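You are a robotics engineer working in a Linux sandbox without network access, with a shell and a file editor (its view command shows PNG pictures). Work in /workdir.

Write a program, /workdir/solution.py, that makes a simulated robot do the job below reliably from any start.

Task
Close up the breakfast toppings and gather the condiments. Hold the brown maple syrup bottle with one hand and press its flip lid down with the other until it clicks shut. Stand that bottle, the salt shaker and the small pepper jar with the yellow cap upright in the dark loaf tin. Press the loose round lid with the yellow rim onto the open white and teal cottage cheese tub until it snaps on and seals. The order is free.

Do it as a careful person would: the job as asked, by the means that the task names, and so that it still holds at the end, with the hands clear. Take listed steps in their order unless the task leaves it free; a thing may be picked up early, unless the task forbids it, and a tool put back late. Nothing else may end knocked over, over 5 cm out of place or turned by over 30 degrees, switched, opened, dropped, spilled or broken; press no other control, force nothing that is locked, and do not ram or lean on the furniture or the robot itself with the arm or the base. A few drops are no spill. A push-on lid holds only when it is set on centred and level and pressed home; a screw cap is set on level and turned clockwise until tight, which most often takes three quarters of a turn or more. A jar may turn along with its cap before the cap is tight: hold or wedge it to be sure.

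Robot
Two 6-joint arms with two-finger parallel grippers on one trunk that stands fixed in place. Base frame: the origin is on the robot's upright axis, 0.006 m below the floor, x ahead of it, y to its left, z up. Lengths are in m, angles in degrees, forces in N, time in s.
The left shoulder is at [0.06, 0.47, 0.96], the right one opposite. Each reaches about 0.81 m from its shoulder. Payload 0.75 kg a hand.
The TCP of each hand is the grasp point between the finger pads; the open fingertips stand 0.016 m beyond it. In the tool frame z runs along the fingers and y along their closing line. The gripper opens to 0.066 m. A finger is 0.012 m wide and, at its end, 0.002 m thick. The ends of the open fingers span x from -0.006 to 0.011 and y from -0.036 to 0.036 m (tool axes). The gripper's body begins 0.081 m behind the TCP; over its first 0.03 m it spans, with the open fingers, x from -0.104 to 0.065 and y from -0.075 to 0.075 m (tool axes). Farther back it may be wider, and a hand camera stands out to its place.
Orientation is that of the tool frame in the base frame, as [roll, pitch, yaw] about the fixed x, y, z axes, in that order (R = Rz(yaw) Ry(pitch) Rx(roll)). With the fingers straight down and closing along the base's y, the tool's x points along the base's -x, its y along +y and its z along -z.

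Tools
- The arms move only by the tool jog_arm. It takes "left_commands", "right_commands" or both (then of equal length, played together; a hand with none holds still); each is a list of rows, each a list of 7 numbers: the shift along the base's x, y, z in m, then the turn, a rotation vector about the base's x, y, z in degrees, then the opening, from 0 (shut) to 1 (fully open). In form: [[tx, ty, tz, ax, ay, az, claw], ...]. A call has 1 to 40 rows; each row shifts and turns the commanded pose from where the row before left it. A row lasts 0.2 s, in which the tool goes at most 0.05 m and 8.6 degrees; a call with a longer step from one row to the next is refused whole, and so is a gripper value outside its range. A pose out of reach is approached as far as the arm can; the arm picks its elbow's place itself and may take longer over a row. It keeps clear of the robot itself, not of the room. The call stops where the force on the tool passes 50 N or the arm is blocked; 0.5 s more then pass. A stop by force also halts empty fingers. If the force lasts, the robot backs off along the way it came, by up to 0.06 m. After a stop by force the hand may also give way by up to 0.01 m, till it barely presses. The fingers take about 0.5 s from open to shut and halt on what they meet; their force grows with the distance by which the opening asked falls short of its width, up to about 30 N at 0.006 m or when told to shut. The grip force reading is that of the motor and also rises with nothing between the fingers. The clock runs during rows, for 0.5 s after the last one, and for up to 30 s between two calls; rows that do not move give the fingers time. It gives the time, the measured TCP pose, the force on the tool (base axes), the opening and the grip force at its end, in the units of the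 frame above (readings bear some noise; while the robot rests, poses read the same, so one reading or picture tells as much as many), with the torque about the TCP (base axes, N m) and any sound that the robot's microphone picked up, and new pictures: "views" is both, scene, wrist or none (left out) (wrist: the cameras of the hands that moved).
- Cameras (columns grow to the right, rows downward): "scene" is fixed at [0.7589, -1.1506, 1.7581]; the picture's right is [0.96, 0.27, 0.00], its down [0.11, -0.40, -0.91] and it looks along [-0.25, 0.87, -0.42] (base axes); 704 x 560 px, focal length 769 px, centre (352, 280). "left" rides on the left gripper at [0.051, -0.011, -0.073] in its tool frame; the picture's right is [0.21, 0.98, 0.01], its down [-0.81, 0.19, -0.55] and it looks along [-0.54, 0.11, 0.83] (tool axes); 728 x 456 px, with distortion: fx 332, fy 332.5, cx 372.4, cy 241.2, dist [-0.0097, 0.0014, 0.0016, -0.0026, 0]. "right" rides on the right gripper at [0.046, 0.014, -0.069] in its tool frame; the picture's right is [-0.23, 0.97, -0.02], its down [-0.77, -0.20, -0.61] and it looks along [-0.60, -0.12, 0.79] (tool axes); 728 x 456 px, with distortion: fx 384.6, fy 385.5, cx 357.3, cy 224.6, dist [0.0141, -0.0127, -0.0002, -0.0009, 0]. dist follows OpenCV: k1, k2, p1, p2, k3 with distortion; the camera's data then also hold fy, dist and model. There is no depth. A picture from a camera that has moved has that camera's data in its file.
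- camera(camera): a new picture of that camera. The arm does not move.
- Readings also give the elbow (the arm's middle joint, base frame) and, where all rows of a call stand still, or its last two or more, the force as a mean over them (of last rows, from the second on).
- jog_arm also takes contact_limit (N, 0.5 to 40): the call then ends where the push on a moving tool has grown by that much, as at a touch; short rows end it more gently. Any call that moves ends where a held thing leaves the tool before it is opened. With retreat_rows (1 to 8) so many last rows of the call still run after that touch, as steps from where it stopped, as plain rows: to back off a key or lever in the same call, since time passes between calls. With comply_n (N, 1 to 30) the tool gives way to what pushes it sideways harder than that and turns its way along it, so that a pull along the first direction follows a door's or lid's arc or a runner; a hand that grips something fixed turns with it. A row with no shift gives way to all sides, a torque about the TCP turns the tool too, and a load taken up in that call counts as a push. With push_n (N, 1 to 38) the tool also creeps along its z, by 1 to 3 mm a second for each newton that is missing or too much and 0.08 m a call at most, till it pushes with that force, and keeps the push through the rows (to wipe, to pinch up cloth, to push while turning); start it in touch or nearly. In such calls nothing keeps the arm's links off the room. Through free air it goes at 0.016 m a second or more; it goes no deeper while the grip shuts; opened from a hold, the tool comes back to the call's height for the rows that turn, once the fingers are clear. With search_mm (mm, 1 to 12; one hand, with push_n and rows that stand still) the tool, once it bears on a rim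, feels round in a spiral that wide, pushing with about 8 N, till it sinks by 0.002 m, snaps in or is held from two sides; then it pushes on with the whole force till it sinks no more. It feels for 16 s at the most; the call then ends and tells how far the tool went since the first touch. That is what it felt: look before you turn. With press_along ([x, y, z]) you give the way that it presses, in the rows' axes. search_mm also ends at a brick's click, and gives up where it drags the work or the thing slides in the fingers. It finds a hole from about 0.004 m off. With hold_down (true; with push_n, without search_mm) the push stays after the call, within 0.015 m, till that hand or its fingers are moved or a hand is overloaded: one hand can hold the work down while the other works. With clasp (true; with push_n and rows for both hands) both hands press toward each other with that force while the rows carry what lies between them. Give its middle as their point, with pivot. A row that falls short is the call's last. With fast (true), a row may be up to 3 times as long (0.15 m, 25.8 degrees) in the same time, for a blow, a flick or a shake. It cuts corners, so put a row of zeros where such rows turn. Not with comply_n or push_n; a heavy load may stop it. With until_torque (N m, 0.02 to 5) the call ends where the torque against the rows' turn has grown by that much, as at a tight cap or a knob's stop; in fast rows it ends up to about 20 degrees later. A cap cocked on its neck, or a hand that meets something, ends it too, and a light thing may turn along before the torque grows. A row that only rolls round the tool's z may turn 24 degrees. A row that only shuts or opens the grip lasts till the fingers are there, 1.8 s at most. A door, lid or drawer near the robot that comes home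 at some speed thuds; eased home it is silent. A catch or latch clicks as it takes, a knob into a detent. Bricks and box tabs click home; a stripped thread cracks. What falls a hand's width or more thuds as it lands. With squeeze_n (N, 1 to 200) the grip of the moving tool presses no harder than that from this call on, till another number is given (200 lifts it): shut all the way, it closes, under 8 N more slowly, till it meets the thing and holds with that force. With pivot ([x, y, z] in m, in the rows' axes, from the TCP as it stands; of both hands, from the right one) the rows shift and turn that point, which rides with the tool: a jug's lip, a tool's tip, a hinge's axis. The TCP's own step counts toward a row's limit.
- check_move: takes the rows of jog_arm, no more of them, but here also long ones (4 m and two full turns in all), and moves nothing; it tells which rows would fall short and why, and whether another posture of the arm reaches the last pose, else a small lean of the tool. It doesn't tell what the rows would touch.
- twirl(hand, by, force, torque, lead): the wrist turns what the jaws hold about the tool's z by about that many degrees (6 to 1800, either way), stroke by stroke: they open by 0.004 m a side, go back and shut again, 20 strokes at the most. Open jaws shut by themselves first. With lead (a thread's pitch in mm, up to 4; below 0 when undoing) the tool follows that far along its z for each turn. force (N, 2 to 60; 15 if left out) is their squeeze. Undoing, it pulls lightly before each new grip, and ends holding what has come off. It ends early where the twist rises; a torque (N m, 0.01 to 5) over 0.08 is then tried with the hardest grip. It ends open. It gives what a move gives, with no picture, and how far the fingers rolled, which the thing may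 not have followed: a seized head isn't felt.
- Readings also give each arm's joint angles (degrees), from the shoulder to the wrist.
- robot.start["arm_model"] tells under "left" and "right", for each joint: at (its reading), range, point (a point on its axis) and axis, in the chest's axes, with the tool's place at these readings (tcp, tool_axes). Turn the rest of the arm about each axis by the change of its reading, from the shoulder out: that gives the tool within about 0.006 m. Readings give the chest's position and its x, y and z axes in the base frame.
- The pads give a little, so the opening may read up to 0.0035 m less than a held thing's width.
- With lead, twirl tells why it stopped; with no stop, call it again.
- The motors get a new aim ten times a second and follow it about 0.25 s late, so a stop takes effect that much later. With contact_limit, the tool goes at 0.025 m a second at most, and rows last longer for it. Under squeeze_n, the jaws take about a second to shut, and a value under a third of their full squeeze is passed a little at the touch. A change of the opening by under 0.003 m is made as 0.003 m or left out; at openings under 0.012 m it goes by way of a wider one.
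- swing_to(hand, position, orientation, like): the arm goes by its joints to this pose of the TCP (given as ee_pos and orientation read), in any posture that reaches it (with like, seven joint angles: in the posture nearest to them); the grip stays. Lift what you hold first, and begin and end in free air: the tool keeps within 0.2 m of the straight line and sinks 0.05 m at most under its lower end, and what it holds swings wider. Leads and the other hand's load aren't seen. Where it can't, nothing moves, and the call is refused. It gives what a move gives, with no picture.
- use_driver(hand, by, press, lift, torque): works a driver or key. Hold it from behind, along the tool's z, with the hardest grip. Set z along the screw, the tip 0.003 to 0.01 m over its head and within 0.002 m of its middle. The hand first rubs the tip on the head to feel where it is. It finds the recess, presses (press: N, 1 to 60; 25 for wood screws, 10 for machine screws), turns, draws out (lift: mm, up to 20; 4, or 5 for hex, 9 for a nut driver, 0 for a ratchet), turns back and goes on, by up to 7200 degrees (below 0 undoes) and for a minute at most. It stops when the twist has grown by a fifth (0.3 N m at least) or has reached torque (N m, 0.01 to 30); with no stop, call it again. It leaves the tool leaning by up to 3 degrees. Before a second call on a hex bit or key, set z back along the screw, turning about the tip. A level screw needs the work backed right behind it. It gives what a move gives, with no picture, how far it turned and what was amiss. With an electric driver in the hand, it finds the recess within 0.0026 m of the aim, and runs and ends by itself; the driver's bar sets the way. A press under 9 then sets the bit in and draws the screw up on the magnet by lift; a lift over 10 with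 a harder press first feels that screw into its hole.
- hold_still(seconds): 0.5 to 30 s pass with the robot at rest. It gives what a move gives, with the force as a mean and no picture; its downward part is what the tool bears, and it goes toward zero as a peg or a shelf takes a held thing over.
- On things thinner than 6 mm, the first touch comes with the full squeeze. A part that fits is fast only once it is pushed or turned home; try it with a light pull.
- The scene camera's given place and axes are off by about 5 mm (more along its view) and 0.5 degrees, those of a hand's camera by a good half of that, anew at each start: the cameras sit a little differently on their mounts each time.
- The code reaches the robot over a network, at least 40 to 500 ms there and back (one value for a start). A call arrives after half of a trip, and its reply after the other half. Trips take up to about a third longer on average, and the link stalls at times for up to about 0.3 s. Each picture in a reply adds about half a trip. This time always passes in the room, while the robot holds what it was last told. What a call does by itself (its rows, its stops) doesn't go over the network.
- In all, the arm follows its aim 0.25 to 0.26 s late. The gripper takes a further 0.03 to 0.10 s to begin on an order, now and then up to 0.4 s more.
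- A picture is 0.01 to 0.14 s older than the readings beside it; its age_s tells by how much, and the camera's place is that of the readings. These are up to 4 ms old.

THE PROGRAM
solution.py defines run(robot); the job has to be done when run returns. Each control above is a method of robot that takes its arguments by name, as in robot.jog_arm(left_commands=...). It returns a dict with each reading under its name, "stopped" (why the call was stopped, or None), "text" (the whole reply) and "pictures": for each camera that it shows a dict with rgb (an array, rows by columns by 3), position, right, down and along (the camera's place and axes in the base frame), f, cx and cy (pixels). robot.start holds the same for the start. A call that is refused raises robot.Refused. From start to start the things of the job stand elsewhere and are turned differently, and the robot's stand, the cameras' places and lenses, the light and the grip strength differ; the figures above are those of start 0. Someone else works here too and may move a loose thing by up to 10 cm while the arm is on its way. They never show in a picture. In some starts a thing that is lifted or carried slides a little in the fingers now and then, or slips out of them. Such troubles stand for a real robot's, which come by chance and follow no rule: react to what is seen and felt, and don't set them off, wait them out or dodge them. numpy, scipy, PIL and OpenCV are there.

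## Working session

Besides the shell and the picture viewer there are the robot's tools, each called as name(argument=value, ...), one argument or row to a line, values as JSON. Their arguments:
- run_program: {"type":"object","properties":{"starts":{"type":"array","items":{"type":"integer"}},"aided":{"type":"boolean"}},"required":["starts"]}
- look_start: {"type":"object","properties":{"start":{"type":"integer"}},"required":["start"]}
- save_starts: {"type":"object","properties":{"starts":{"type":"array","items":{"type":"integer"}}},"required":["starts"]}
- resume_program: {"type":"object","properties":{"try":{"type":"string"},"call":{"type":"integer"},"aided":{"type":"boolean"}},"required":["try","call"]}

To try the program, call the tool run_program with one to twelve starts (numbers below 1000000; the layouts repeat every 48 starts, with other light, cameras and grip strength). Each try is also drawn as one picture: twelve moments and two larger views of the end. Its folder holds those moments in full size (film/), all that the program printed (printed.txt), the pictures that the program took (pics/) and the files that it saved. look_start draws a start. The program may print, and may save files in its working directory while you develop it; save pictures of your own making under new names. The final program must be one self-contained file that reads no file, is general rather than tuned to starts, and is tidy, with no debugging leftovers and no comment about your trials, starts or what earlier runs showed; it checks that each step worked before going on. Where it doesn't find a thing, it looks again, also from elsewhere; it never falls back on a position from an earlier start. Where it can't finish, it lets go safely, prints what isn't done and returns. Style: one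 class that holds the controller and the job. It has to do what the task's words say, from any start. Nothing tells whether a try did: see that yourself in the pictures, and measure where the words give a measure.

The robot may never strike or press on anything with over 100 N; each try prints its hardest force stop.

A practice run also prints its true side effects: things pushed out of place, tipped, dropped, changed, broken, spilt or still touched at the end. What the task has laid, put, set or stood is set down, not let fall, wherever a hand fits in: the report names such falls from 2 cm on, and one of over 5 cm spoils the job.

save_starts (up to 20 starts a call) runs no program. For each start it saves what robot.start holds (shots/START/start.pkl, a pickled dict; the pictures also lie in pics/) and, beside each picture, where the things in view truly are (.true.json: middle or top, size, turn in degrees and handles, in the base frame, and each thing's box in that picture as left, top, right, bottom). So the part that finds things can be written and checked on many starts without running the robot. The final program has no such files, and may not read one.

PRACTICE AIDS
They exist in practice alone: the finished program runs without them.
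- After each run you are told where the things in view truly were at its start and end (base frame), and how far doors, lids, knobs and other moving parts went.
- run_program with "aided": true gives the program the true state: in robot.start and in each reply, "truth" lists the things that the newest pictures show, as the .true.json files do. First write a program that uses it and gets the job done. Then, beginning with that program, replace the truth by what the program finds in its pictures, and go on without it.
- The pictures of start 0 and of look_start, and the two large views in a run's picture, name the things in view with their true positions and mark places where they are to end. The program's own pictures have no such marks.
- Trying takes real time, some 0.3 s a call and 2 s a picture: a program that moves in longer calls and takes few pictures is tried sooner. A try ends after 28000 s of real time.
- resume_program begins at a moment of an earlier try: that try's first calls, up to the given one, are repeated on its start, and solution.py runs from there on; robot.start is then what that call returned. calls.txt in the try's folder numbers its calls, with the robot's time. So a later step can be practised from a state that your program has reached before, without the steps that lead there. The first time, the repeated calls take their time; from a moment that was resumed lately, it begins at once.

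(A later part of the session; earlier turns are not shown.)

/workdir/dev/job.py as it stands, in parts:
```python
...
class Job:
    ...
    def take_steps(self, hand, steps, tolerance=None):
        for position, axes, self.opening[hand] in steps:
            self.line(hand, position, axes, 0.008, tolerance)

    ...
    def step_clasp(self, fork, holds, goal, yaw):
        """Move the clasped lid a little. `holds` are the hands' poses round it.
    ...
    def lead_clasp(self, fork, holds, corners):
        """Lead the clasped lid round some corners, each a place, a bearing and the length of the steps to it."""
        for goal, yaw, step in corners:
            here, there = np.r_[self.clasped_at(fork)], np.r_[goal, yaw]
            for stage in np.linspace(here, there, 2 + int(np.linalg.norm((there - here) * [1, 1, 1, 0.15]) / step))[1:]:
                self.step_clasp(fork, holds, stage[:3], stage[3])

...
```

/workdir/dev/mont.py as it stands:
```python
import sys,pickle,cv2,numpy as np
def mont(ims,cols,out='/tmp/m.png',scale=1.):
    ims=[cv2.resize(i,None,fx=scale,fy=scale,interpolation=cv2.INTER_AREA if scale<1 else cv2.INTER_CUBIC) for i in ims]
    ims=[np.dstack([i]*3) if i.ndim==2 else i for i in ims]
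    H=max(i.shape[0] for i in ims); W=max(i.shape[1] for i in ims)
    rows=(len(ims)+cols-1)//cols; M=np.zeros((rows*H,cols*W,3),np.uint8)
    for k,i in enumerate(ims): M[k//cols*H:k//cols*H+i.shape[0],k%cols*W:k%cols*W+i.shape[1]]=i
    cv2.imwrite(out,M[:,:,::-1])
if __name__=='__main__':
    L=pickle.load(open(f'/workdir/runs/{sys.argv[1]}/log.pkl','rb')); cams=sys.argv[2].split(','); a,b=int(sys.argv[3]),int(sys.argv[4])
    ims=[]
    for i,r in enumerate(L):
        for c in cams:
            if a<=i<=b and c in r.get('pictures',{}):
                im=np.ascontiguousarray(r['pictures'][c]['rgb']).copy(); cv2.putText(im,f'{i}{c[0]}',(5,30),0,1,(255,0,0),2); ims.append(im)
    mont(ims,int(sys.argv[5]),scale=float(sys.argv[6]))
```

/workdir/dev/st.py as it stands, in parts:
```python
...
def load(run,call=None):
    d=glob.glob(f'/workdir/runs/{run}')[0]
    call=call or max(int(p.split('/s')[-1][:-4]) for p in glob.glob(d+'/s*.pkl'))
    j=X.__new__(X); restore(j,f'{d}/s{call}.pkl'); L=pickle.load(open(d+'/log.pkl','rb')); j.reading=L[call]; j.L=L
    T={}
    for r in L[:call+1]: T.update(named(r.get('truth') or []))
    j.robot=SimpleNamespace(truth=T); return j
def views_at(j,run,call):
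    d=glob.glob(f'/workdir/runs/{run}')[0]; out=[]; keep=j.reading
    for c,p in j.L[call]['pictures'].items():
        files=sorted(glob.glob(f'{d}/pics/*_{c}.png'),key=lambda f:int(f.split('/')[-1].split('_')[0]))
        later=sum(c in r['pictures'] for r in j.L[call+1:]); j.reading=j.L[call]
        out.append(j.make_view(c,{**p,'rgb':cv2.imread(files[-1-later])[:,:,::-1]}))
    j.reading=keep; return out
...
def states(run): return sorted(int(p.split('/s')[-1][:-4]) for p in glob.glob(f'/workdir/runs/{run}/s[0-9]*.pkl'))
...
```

```bash
cd /workdir/dev && cat > seg.sh <<'E'
# seg.sh run pattern before after
n=$(grep -n "$2" ../runs/$1/dev.txt | head -1 | cut -d: -f1); sed -n "$((n-$3)),$((n+$4))p" ../runs/$1/dev.txt | grep -v "take_pictures\|^STATE" | sed 's/stopped in row [0-9]* //; s/; the commanded.*//; s/lead_clasp.step_clasp.//; s/take_steps.//' | cut -c1-${5:-190}
E
echo == 1053; sh seg.sh 067_start1053 TROUBLE 16 3; echo == 1102;  sh seg.sh 067_start1102 TROUBLE 14 10
```

```text
== 1053
CLASPED z 0.861 true [-4.  0. -1.] tilt 1 w 0.048 2.3
  #165 409.7 step_clasp l2 [0.1928, -0.1046, 0.8892] F[1.1, -15.1, -6.5] w0.048 3.7 r2 [0.2359, -0.1804, 0.8714] F[8.4, -1.7, -6.2] w0.0562 18.5  
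      TRUE tublid [0.214, -0.132, 0.864] by [-8.  3.  0.] tilt 0 yaw -76.0 
CLASPED z 0.861 true [-3.  1. -1.] tilt 0 w 0.048 3.7
  #166 410.8 step_clasp l2 [0.1833, -0.1031, 0.8894] F[1.0, -13.2, -6.4] w0.048 3.2 r2 [0.2281, -0.1775, 0.871] F[12.8, 2.7, -2.6] w0.0562 18.1  
      TRUE tublid [0.206, -0.13, 0.864] by [-8.  2.  0.] tilt 0 yaw -74.0 
CLASPED z 0.861 true [-2.  1. -1.] tilt 0 w 0.048 3.2
  #167 411.9 step_clasp l2 [0.1736, -0.1013, 0.89] F[0.0, -12.3, -7.0] w0.0482 3.4 r2 [0.2207, -0.1747, 0.8708] F[10.9, 1.6, -4.5] w0.056 18.2  
      TRUE tublid [0.197, -0.128, 0.864] by [-9.  2.  0.] tilt 0 yaw -72.0 
CLASPED z 0.861 true [-2.  1. -1.] tilt 0 w 0.0482 3.4
  #168 413.0 step_clasp l2 [0.1628, -0.1004, 0.8931] F[-1.2, -13.6, -6.4] w0.048 2.6 r2 [0.2118, -0.1738, 0.8718] F[11.9, 2.8, -3.2] w0.056 17.8  
      TRUE tublid [0.187, -0.127, 0.865] by [-10.   1.   1.] tilt 1 yaw -71.0 
CLASPED z 0.861 true [-4. -0. -0.] tilt 1 w 0.048 2.6
  #169 414.7 step_clasp l2 [0.1535, -0.098, 0.8923] F[0.7, -7.7, -7.4] w0.0368 0.1 r2 [0.1989, -0.1662, 0.8712] F[-2.4, -4.9, 2.7] w0.059 0.1  ['heard: thud']
CLASPED z 0.861 true [ 5. -3. -0.] tilt 1 w 0.0368 0.1
  #170 416.0 step_clasp l2 [0.1499, -0.1046, 0.8952] F[0.8, 12.2, 1.7] w0.0188 0.0 r2 [0.1971, -0.1661, 0.8714] F[5.9, 7.4, -6.6] w0.059 0.0  
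TROUBLE RuntimeError('the lid slipped out of the clasp')
STEP lead_clasp ['right']
  #171 417.1 step_clasp l2 [0.149, -0.1046, 0.8844] F[0.5, 7.1, 4.0] w0.016 0.0 r2 [0.1983, -0.1648, 0.8729] F[-4.3, -9.9, 0.1] w0.059 0.1  
TROUBLE RuntimeError('the lid slipped out of the clasp')
== 1102
  #184 437.0 step_clasp l2 [0.1521, -0.0729, 0.8678] F[-6.5, 2.6, 5.1] w0.0258 3.5 r2 [0.1933, -0.1401, 0.8634] F[5.1, -4.0, 7.2] w0.0592 1.4  
      TRUE tublid [0.17, -0.113, 0.851] by [ 0.  0. -3.] tilt 2 yaw -121.0 
CLASPED z 0.845 true [6. 7. 2.] tilt 2 w 0.0258 3.5
  #185 438.0 step_clasp l2 [0.1537, -0.0724, 0.8626] F[-6.2, 4.4, 5.7] w0.0258 4.0 r2 [0.1942, -0.1402, 0.8598] F[6.6, -4.2, 7.1] w0.0594 2.1  
      TRUE tublid [0.171, -0.113, 0.847] by [ 1.  0. -4.] tilt 2 yaw -122.0 
CLASPED z 0.841 true [7. 7. 2.] tilt 2 w 0.0258 4.0
  #186 439.0 step_clasp l2 [0.1533, -0.0727, 0.8594] F[-5.8, 22.1, 2.4] w0.0255 2.9 r2 [0.1951, -0.1403, 0.8552] F[7.4, -4.0, 6.0] w0.0594 2.1  
      TRUE tublid [0.171, -0.113, 0.843] by [ 0.  0. -4.] tilt 3 yaw -121.0 
CLASPED z 0.837 true [7. 7. 2.] tilt 3 w 0.0255 2.9
  #187 440.0 step_clasp l2 [0.1541, -0.0725, 0.855] F[-5.1, 2.3, 5.6] w0.0255 3.0 r2 [0.1952, -0.1402, 0.8551] F[6.9, -4.5, 6.6] w0.0594 1.7  
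      TRUE tublid [0.172, -0.113, 0.841] by [ 1.  0. -2.] tilt 3 yaw -121.0 
CLASPED z 0.833 true [8. 7. 4.] tilt 3 w 0.0255 3.0
  #189 442.4 attempt/lay_lid/clasp_lid l3 [0.1607, -0.0771, 0.8652] F[-0.9, -3.1, 8.0] w0.065 0.1 r3 [0.1887, -0.1366, 0.8556] F[1.8, 0.0, 4.2] w0.0659 0.1  ['heard: thud']
TROUBLE RuntimeError('a move is out of reach')
STEP let_go ['left']
  #190 443.2 attempt/let_go/relax l1 [0.1609, -0.0769, 0.8651] F[0.1, -9.9, 4.8] w0.065 0.1  
  #191 444.4 let_go/release/set_fingers l3 [0.1609, -0.0769, 0.8651] F[0.7, -11.0, 3.8] w0.065 0.0  
  #192 445.9 let_go/release/line l5 [0.1434, -0.0455, 0.8905] F[0.7, -16.0, -7.3] w0.0657 0.0  
STEP let_go ['right']
  #193 446.7 attempt/let_go/relax r1 [0.1884, -0.1353, 0.8558] F[4.9, 6.3, -0.3] w0.0659 0.1  
  #194 447.9 let_go/release/set_fingers r3 [0.1885, -0.1352, 0.8558] F[5.6, 7.4, -0.2] w0.0659 0.0  
  #195 449.7 let_go/release/line r6 [0.1947, -0.1488, 0.9055] F[-0.3, 1.3, -9.5] w0.0659 0.1  
STEP locate ['lid']
```

```bash
cd /workdir/dev && echo == 1069; sh seg.sh 067_start1069 TROUBLE 22 1; echo == 1083;  sh seg.sh 067_start1083 "heard: snap" 14 30 220
```

```text
== 1069
  #187 415.1 step_clasp l2 [0.406, -0.1278, 0.9178] F[6.5, -15.6, 0.2] w0.0337 1.4 r2 [0.4427, -0.2087, 0.903] F[7.5, -3.0, 6.1] w0.0595 1.9  
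      TRUE tublid [0.422, -0.17, 0.897] by [ 1.  0. -1.] tilt 2 yaw -24.0 
CLASPED z 0.889 true [ 3. -1.  3.] tilt 2 w 0.0337 1.4
  #189 417.6 attempt/lay_lid/clasp_lid l3 [0.4104, -0.1274, 0.919] F[13.7, -23.1, 0.6] w0.0657 0.1 r3 [0.4366, -0.2013, 0.9015] F[5.4, 2.7, 6.1] w0.066 0.0  
  #190 419.4 lay_lid/clasp_lid/line l6 [0.3961, -0.1022, 0.9261] F[12.7, -24.4, -0.8] w0.0654 0.0  
  #191 421.2 lay_lid/clasp_lid/line r6 [0.4513, -0.2239, 0.9105] F[-7.3, -2.1, -8.3] w0.066 0.1  
  #192 427.0 look_at/park/go l26 [0.2786, 0.4646, 1.2428] F[8.1, -1.9, 8.2] w0.0657 0.1  
  #193 430.3 locate/look_at/go r13 [0.3754, -0.1322, 1.0308] F[0.6, -0.8, -9.4] w0.066 0.0  
  #195 436.0 locate/look_at/go r20 [0.4639, -0.2458, 1.0024] F[18.1, 4.3, 0.2] w0.066 0.1  
  #197 441.5 locate/look_at/go r17 [0.3339, -0.124, 1.0871] F[1.1, -0.4, -6.8] w0.066 0.0  
  #199 446.1 locate/look_at/go r15 [0.3939, -0.2857, 1.0568] F[16.5, 2.7, 2.1] w0.066 0.1  
  #201 450.3 locate/look_at/go r13 [0.5331, -0.2857, 1.0516] F[-23.6, -0.2, -5.6] w0.066 0.1  
LOCATED lid [ 0.4635 -0.2082  0.7911] yaw0 tilt0.0 fit0.75/0.80 s2.1 shift [ 44.4 -39.  -98.1]
STEP lay_lid []
PINCHPLAN inf None None None
TROUBLE RuntimeError('there is no room to take the lid')
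== 1083
      TRUE tublid [0.448, -0.133, 0.916] by [-1. -1. -6.] tilt 5 yaw -109.0 
CLASPED z 0.918 true [-6.  5. -6.] tilt 5 w 0.0469 2.2
  #177 422.3 step_clasp l2 [0.4304, -0.0977, 0.9336] F[0.9, -3.5, 5.7] w0.0466 2.5 r2 [0.4716, -0.1788, 0.932] F[-0.6, -6.6, 2.7] w0.0595 0.8  
      TRUE tublid [0.448, -0.133, 0.912] by [ 0.  0. -4.] tilt 6 yaw -109.0 
CLASPED z 0.914 true [-6.  5. -6.] tilt 6 w 0.0466 2.5
  #178 423.4 step_clasp l2 [0.4292, -0.0982, 0.9321] F[-5.4, 5.8, 4.0] w0.0466 1.9 r2 [0.4713, -0.1785, 0.9303] F[3.6, -3.9, 4.7] w0.0592 1.3  
      TRUE tublid [0.448, -0.133, 0.91] by [ 0.  0. -2.] tilt 5 yaw -109.0 
CLASPED z 0.91 true [-6.  5. -5.] tilt 5 w 0.0466 1.9
  #179 424.6 step_clasp l2 [0.4299, -0.0986, 0.9286] F[0.0, -2.6, 8.0] w0.0466 1.9 r2 [0.4728, -0.1776, 0.9253] F[8.8, -0.9, 6.1] w0.0595 1.2  
      TRUE tublid [0.449, -0.133, 0.907] by [ 1.  0. -3.] tilt 1 yaw -108.0 
CLASPED z 0.906 true [-5.  5. -4.] tilt 1 w 0.0466 1.9
  #180 425.9 step_clasp l2 [0.43, -0.1002, 0.9245] F[1.8, -5.2, 12.2] w0.0466 1.4 r2 [0.4736, -0.1787, 0.9212] F[14.8, 1.5, 8.7] w0.0595 1.0  
      TRUE tublid [0.449, -0.134, 0.905] by [ 0. -1. -2.] tilt 6 yaw -107.0 
CLASPED z 0.902 true [-5.  3. -2.] tilt 6 w 0.0466 1.4
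  #181 427.5 step_clasp l2 [0.4295, -0.1001, 0.9207] F[-12.0, 14.6, 5.8] w0.0381 1.7 r2 [0.4737, -0.1815, 0.9182] F[14.0, -1.3, 7.2] w0.0598 1.6  ['heard: snap']
      TRUE dairy tub [0.45, -0.137, 0.851] by [ 2. -1.  0.] tilt 0 yaw 178.0 
      TRUE tublid [0.45, -0.137, 0.901] by [ 1. -3. -4.] tilt 0 yaw -107.0 
CLASPED z 0.898 true [-4.  0. -2.] tilt 0 w 0.0381 1.7
  #183 430.4 attempt/lay_lid/clasp_lid l3 [0.4356, -0.0971, 0.9163] F[0.6, -0.2, 3.9] w0.066 0.1 r3 [0.4689, -0.174, 0.9186] F[2.5, -0.2, 4.5] w0.066 1.0  
      TRUE dairy tub [0.445, -0.133, 0.851] by [-5.  4.  0.] tilt 0 yaw -178.0 
      TRUE tublid [0.445, -0.133, 0.901] by [-5.  4.  0.] tilt 0 yaw -103.0 
  #184 432.3 lay_lid/clasp_lid/line l6 [0.4212, -0.0713, 0.9198] F[15.4, -23.8, 0.1] w0.066 0.2  
  #185 434.2 lay_lid/clasp_lid/line r6 [0.4802, -0.1956, 0.9279] F[-2.5, 0.0, -5.4] w0.0656 0.0  
      TRUE dairy tub [0.443, -0.134, 0.851] by [-2. -1.  0.] tilt 0 yaw -179.0 
      TRUE tublid [0.443, -0.134, 0.901] by [-2. -1.  0.] tilt 0 yaw -105.0 
  #186 439.9 look_at/park/go l25 [0.271, 0.4685, 1.2412] F[1.5, -1.6, -8.7] w0.066 0.0  
  #187 442.9 locate/look_at/go r11 [0.3848, -0.1424, 1.0449] F[15.2, 12.6, 6.3] w0.0656 0.0  
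  #189 448.6 locate/look_at/go r19 [0.4771, -0.206, 1.0367] F[3.4, 1.0, 5.6] w0.0656 0.0  
LOCATED lid [ 0.4488 -0.1355  0.8983] yaw0 tilt0.0 fit0.73/0.74 s3.0 shift [-5.2  1.9  0. ]
STEP seal_tub []
  #191 452.9 inspect_lid/look_at/go r8 [0.4761, -0.1608, 1.008] F[-19.6, -8.6, -5.6] w0.0656 0.0  
  #193 458.4 inspect_lid/look_at/go r18 [0.3963, -0.1366, 1.0019] F[12.8, 11.3, 0.9] w0.0656 0.1  
  #195 464.2 inspect_lid/look_at/go r20 [0.4374, -0.203, 0.9928] F[-1.5, 0.2, 3.1] w0.0656 0.1  
INSPECT lid [ 0.4491 -0.1351  0.8973] yaw0 tilt0.6 fit0.79/0.74 s3.0 tub [ 0.454  -0.1374  0.7998] yaw0 tilt0.0 fit0.60/0.60 s11.7 rel [-4.9  2.2 97.5]
  #197 468.6 touch_lid/hover/go r11 [0.4422, -0.1404, 0.9897] F[-14.4, -13.3, -4.4] w0.0656 0.0  
CONFIRM lid [ 0.4491 -0.1351  0.8973] yaw0 tilt0.6 fit0.79/0.74 s3.0 shift [-0.  0.  0.]
  #199 471.8 seal_tub/touch_lid/set_fingers r3 [0.4428, -0.1393, 0.9897] F[-10.2, -8.7, -1.2] w0.0 17.8  
```

```bash
cd /workdir/dev && sh seg.sh 067_start1053 "STEP bring" 16 14 170; cat > /tmp/t6.py <<'E'
import sys; sys.path.insert(0,'/workdir/dev')
from st import *
ims=[]
for run,k in (('067_start1102',188),('067_start1069',188)):
    j=load(run,max(s for s in states(run) if s<k)); V=views_at(j,run,k)
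    for v in V:
        if v.camera!='scene': ims.append(v.rgb)
mont(ims,2,scale=.9)
E
python /tmp/t6.py
```

```text
  #128 349.6 lay_lid/clasp_lid/go r17 [0.3644, -0.2358, 0.8775] F[1.1, 1.7, 6.3] w0.066 0.1  
  #129 355.6 lay_lid/clasp_lid/go l26 [0.3468, -0.1315, 0.8882] F[-12.7, 22.4, -0.2] w0.0656 0.1  
CONFIRM lid [ 0.367  -0.1711  0.8025] yaw0 tilt0.0 fit0.76/0.74 s3.0 shift [ 0.7 -0.1  0. ]
  #131 359.5 touch_down/line r8 [0.3647, -0.2344, 0.8334] F[1.0, 0.6, 5.4] w0.059 0.1  
  #132 360.7 touch_down/line r3 [0.3649, -0.2331, 0.8161] F[5.4, 0.2, 13.7] w0.0596 1.5  
  #133 362.6 clasp_lid/touch_down/push r6 [0.3646, -0.2331, 0.816] F[4.7, 0.3, 4.9] w0.0592 0.2  
  #134 364.3 lay_lid/clasp_lid/push r5 [0.3653, -0.2168, 0.817] F[-7.6, -5.4, 3.9] w0.059 0.1  
      TRUE tublid [0.365, -0.168, 0.808] by [1. 5. 0.] tilt 0 yaw -98.0 
  #135 366.4 touch_down/line l7 [0.3532, -0.1386, 0.8529] F[-14.8, 21.7, 1.8] w0.0656 0.0  
  #136 367.7 line/settle l3 [0.357, -0.1372, 0.8536] F[-5.2, 4.6, 3.4] w0.0656 0.1  
  #137 369.0 touch_down/line l3 [0.3557, -0.1332, 0.8355] F[7.2, -9.0, 10.0] w0.0654 0.1  
  #138 370.8 clasp_lid/touch_down/push l6 [0.3557, -0.1332, 0.8355] F[3.4, -2.3, 6.7] w0.0654 0.0  
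  #139 372.5 lay_lid/clasp_lid/push l5 [0.3606, -0.1441, 0.8355] F[-17.7, 31.9, 7.0] w0.066 0.5  
      TRUE tublid [0.366, -0.17, 0.808] by [ 1. -2.  0.] tilt 0 yaw -98.0 
  #140 380.4 lay_lid/clasp_lid/set_fingers l12 [0.3616, -0.1441, 0.8347] F[-7.1, 19.2, 5.9] w0.0628 1.8  
STEP bring []
  #141 382.0 step_clasp l2 [0.3621, -0.144, 0.8351] F[11.3, -16.7, -2.2] w0.0602 3.0 r2 [0.367, -0.2201, 0.8168] F[-1.2, -5.0, -1.8] w0.0592 0.5  
CLASPED z 0.808 true [-3. -2. -4.] tilt 1 w 0.0602 3.0
  #142 383.6 step_clasp l2 [0.361, -0.1403, 0.8314] F[13.9, -18.3, -3.1] w0.0512 1.6 r2 [0.3671, -0.2195, 0.8201] F[0.6, -5.3, -8.5] w0.0592 0.5  
      TRUE tublid [0.367, -0.171, 0.811] by [0. 1. 2.] tilt 2 yaw -98.0 
CLASPED z 0.811 true [-3. -1. -4.] tilt 2 w 0.0512 1.6
  #143 385.2 step_clasp l2 [0.3596, -0.1381, 0.8298] F[17.8, -25.3, -6.8] w0.0476 1.8 r2 [0.3657, -0.2184, 0.8246] F[0.1, -4.3, -9.2] w0.0594 1.0  
      TRUE tublid [0.365, -0.17, 0.813] by [-2.  1.  2.] tilt 6 yaw -98.0 
CLASPED z 0.813 true [-4. -0. -5.] tilt 6 w 0.0476 1.8
  #144 386.3 step_clasp l2 [0.3596, -0.1374, 0.8378] F[17.4, -21.0, -7.6] w0.0478 2.0 r2 [0.3666, -0.2185, 0.8266] F[3.7, -3.7, -7.4] w0.0594 0.9  
      TRUE tublid [0.366, -0.17, 0.818] by [1. 0. 5.] tilt 2 yaw -98.0 
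CLASPED z 0.815 true [-3. -1. -2.] tilt 2 w 0.0478 2.0
  #145 387.9 step_clasp l2 [0.3619, -0.139, 0.8577] F[12.8, -16.3, -5.8] w0.0478 2.7 r2 [0.3683, -0.2202, 0.8374] F[1.9, -5.8, -9.2] w0.0586 24.6  
      TRUE tublid [0.368, -0.172, 0.832] by [ 2. -2. 14.] tilt 5 yaw -98.0 
CLASPED z 0.827 true [-1. -2.  1.] tilt 5 w 0.0478 2.7
```

View /tmp/m.png

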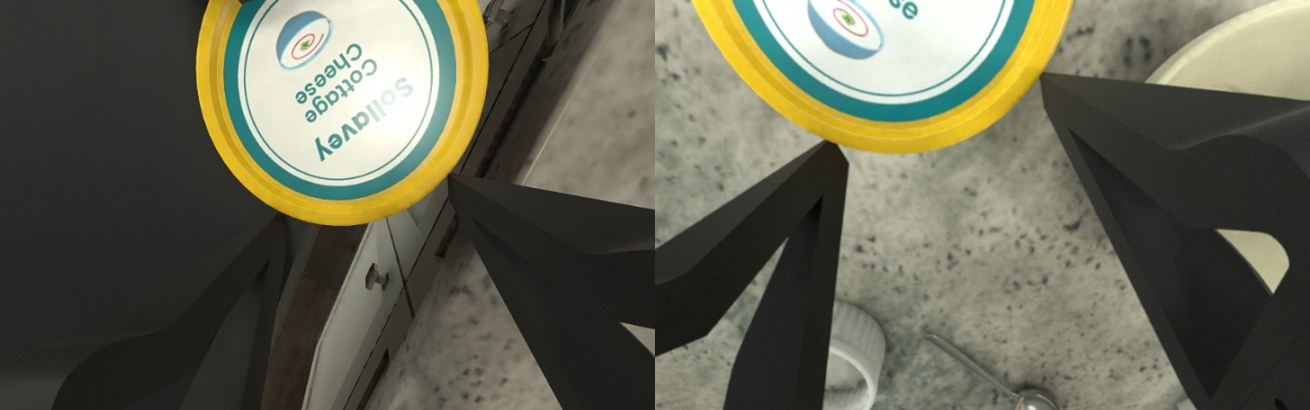

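```bash
cd /workdir/dev && cat > clasps.py <<'E'
import glob,re,sys,numpy as np
for p in sorted(glob.glob('/workdir/runs/'+sys.argv[1]+'/dev.txt')):
    t=open(p).read()
    for seg in t.split('clasp_lid/set_fingers')[1:]:
        seg=seg.split('clasp_lid/line')[0]
        R=re.findall(r'step_clasp (\w)\d+ .*? w(\S+) (\S+) (\w)\d+ .*? w(\S+) (\S+)',seg); C=re.findall(r'CLASPED z (\S+) true \[(.*?)\] tilt (\S+)',seg)
        if not R or not C: continue
        a=np.array([[float(x) for x in (r[1],r[2],r[4],r[5])] for r in R]); e=np.array([[float(x) for x in c[1].split()] for c in C]); ti=np.array([float(c[2]) for c in C])
        print(p.split('/')[-2],len(R),'pusher w %.0f..%.0f F %.1f/%.1f'%(a[0,0]*1e3,a[:,0].min()*1e3,np.median(a[:,1]),a[:,1].max()),'fork w %.0f F %.1f/%.1f'%(a[:,2].min()*1e3,np.median(a[:,3]),a[:,3].max()),'err',np.median(e,0),'end',e[-1],'tilt',ti.max(),'P' if C[-1][0]=='0.833' else '','THUD'*('thud' in seg),'snap'*('snap' in seg), re.findall(r'TRUE tublid (\[.*?\])',seg)[-1])
E
python clasps.py '0[56]*' | tail -32 | cut -c1-190;  sh seg.sh 067_start1021 "TROUBLE" 7 0 260
```

```text
053_start14 40 pusher w 55..24 F 2.0/2.9 fork w 66 F 1.0/1.7 err [ 5. -2.  1.] end [ 6. -2.  3.] tilt 7.0    [0.487, -0.112, 0.899]
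053_start22 40 pusher w 37..34 F 2.7/4.5 fork w 66 F 0.1/0.5 err [-4.   3.  -0.5] end [-6.  4.  2.] tilt 6.0    [0.419, -0.043, 0.909]
053_start26 35 pusher w 50..22 F 1.9/2.8 fork w 66 F 1.2/2.2 err [-8. -2. -1.] end [-7. -1.  2.] tilt 8.0    [0.421, -0.117, 0.89]
055_start12 46 pusher w 52..33 F 2.6/4.1 fork w 66 F 0.5/1.0 err [ 2.  1. -1.] end [ 1.  1. -0.] tilt 6.0    [0.345, -0.206, 0.81]
055_start12 41 pusher w 52..34 F 2.3/3.8 fork w 66 F 0.4/1.1 err [2. 2. 0.] end [2. 1. 0.] tilt 7.0    [0.348, -0.202, 0.81]
056_start12 38 pusher w 53..41 F 2.8/4.1 fork w 66 F 0.3/1.0 err [ 3.  4. -1.] end [ 4.  5. -0.] tilt 4.0 P   [0.168, -0.115, 0.837]
057_start37 35 pusher w 63..47 F 2.7/4.3 fork w 66 F 0.6/1.2 err [-5.  2.  0.] end [-4.  3. -0.] tilt 8.0    [0.161, -0.117, 0.84]
060_start27 39 pusher w 39..33 F 3.0/3.9 fork w 59 F 1.6/2.7 err [-7.  3. -1.] end [-6.  3.  2.] tilt 16.0    [0.44, -0.125, 0.905]
063_start1003 33 pusher w 63..47 F 2.5/3.8 fork w 59 F 1.5/2.2 err [3. 1. 0.] end [3. 1. 1.] tilt 6.0    [0.168, -0.118, 0.837]
063_start1020 37 pusher w 48..38 F 2.8/4.2 fork w 59 F 2.6/3.8 err [ 1.  3. -2.] end [ 1.  3. -0.] tilt 5.0 P  snap [0.46, -0.202, 0.909]
063_start1021 45 pusher w 51..18 F 0.2/4.1 fork w 59 F 0.2/3.1 err [-38.  -20.   -6.5] end [-38. -33.  -1.] tilt 8.0  THUD  [0.266, -0.17, 0.796]
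063_start1021 33 pusher w 63..40 F 2.2/3.6 fork w 59 F 1.5/2.0 err [ 1.   0.5 -1. ] end [ 2.  1. -2.] tilt 5.0    [0.166, -0.121, 0.837]
063_start1022 39 pusher w 59..47 F 2.6/3.5 fork w 57 F 1.1/24.6 err [ 6. -1. -1.] end [ 6. -2.  4.] tilt 8.0    [0.489, -0.114, 0.898]
063_start1030 40 pusher w 58..19 F 1.9/2.8 fork w 59 F 1.0/1.9 err [-2.  2.  0.] end [-2.  3.  2.] tilt 4.0    [0.42, -0.043, 0.908]
064_start1006 35 pusher w 34..25 F 2.5/4.7 fork w 59 F 1.4/3.4 err [8. 7. 3.] end [8. 7. 2.] tilt 5.0    [0.172, -0.109, 0.837]
064_start1021 8 pusher w 59..19 F 2.0/3.2 fork w 59 F 1.2/1.7 err [ 2.5  0.  -2.5] end [  3.   1. -34.] tilt 3.0    [0.309, -0.134, 0.796]
064_start1021 30 pusher w 54..42 F 2.1/2.9 fork w 59 F 1.9/2.7 err [2. 0. 1.] end [2. 0. 1.] tilt 5.0    [0.42, -0.168, 0.922]
064_start1026 36 pusher w 60..47 F 2.5/3.7 fork w 59 F 1.2/1.9 err [4. 1. 0.] end [5. 1. 2.] tilt 5.0 P   [0.167, -0.117, 0.838]
064_start1031 37 pusher w 59..33 F 2.4/3.6 fork w 59 F 1.4/2.5 err [-3. -1. -1.] end [-1. -1.  2.] tilt 5.0 P   [0.162, -0.117, 0.837]
064_start1033 36 pusher w 58..35 F 3.0/4.3 fork w 60 F 3.2/4.1 err [3. 2. 1.] end [4. 2. 1.] tilt 7.0 P   [0.167, -0.118, 0.838]
064_start1034 34 pusher w 55..39 F 2.5/3.4 fork w 59 F 1.1/3.1 err [-8.5  0.  -3. ] end [-9. -0.  2.] tilt 9.0    [0.42, -0.12, 0.887]
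064_start1040 35 pusher w 53..44 F 3.0/4.2 fork w 59 F 6.1/11.4 err [ 4.  0. -2.] end [ 4. -1. -0.] tilt 6.0 P   [0.166, -0.12, 0.837]
064_start1045 36 pusher w 60..49 F 2.3/3.8 fork w 59 F 2.0/2.8 err [-5.  0. -1.] end [-3.  1.  2.] tilt 6.0 P   [0.159, -0.12, 0.838]
067_start1021 34 pusher w 50..19 F 2.6/4.3 fork w 59 F 2.9/4.0 err [ 2.  0. -1.] end [ 2. -0. -5.] tilt 8.0    [0.307, -0.147, 0.796]
067_start1021 36 pusher w 48..32 F 2.1/3.0 fork w 59 F 1.4/2.4 err [3. 0. 0.] end [ 3. -0.  2.] tilt 5.0    [0.418, -0.167, 0.894]
067_start1053 31 pusher w 60..16 F 2.7/3.7 fork w 56 F 19.2/24.6 err [-3.  0. -1.] end [ 5. -3. -0.] tilt 6.0  THUD  [0.187, -0.127, 0.865]
067_start1069 37 pusher w 55..34 F 2.2/3.8 fork w 59 F 2.0/3.8 err [1. 0. 0.] end [ 3. -1.  3.] tilt 7.0    [0.422, -0.17, 0.897]
067_start1074 37 pusher w 57..44 F 2.5/3.6 fork w 59 F 1.7/2.5 err [ 4. -1.  0.] end [ 4. -1.  3.] tilt 5.0 P   [0.166, -0.117, 0.838]
067_start1082 34 pusher w 59..56 F 2.6/3.5 fork w 59 F 1.4/2.1 err [-6.  0.  0.] end [-6. -1.  1.] tilt 6.0    [0.419, -0.117, 0.888]
067_start1083 39 pusher w 64..38 F 1.9/3.1 fork w 59 F 1.0/2.0 err [-6.  3. -4.] end [-4.  0. -2.] tilt 8.0   snap [0.445, -0.133, 0.901]
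067_start1093 35 pusher w 59..50 F 2.6/3.7 fork w 56 F 23.8/29.8 err [-5.  2. -1.] end [-6.  1.  3.] tilt 6.0 P   [0.159, -0.118, 0.841]
067_start1102 32 pusher w 40..25 F 2.5/4.1 fork w 59 F 1.4/2.1 err [7. 7. 2.] end [8. 7. 4.] tilt 4.0 P THUD  [0.172, -0.113, 0.841]
      TRUE tublid [0.343, -0.147, 0.921] by [ 7. -2.  0.] tilt 1 yaw -50.0 
CLASPED z 0.917 true [ 3. -1. -0.] tilt 1 w 0.0507 3.1
  #165 446.6 step_clasp l2 [0.3537, -0.1079, 0.9481] F[-10.8, 28.4, -2.2] w0.0507 3.5 r2 [0.3543, -0.1914, 0.9317] F[-17.3, -16.4, -2.3] w0.0598 3.2  
      TRUE tublid [0.35, -0.148, 0.921] by [ 7. -1.  0.] tilt 1 yaw -47.0 
CLASPED z 0.917 true [ 2.  0. -0.] tilt 1 w 0.0507 3.5
  #166 448.7 step_clasp l2 [0.3589, -0.108, 0.9481] F[-6.5, 12.8, -3.1] w0.0479 0.0 r2 [0.363, -0.1939, 0.9299] F[4.2, -2.1, 1.4] w0.0592 1.2 (right hand): the held thing left the tool
      TRUE tublid [0.357, -0.15, 0.917] by [ 7. -2. -4.] tilt 0 yaw -45.0 
TROUBLE RuntimeError('the clasp was stopped')
```

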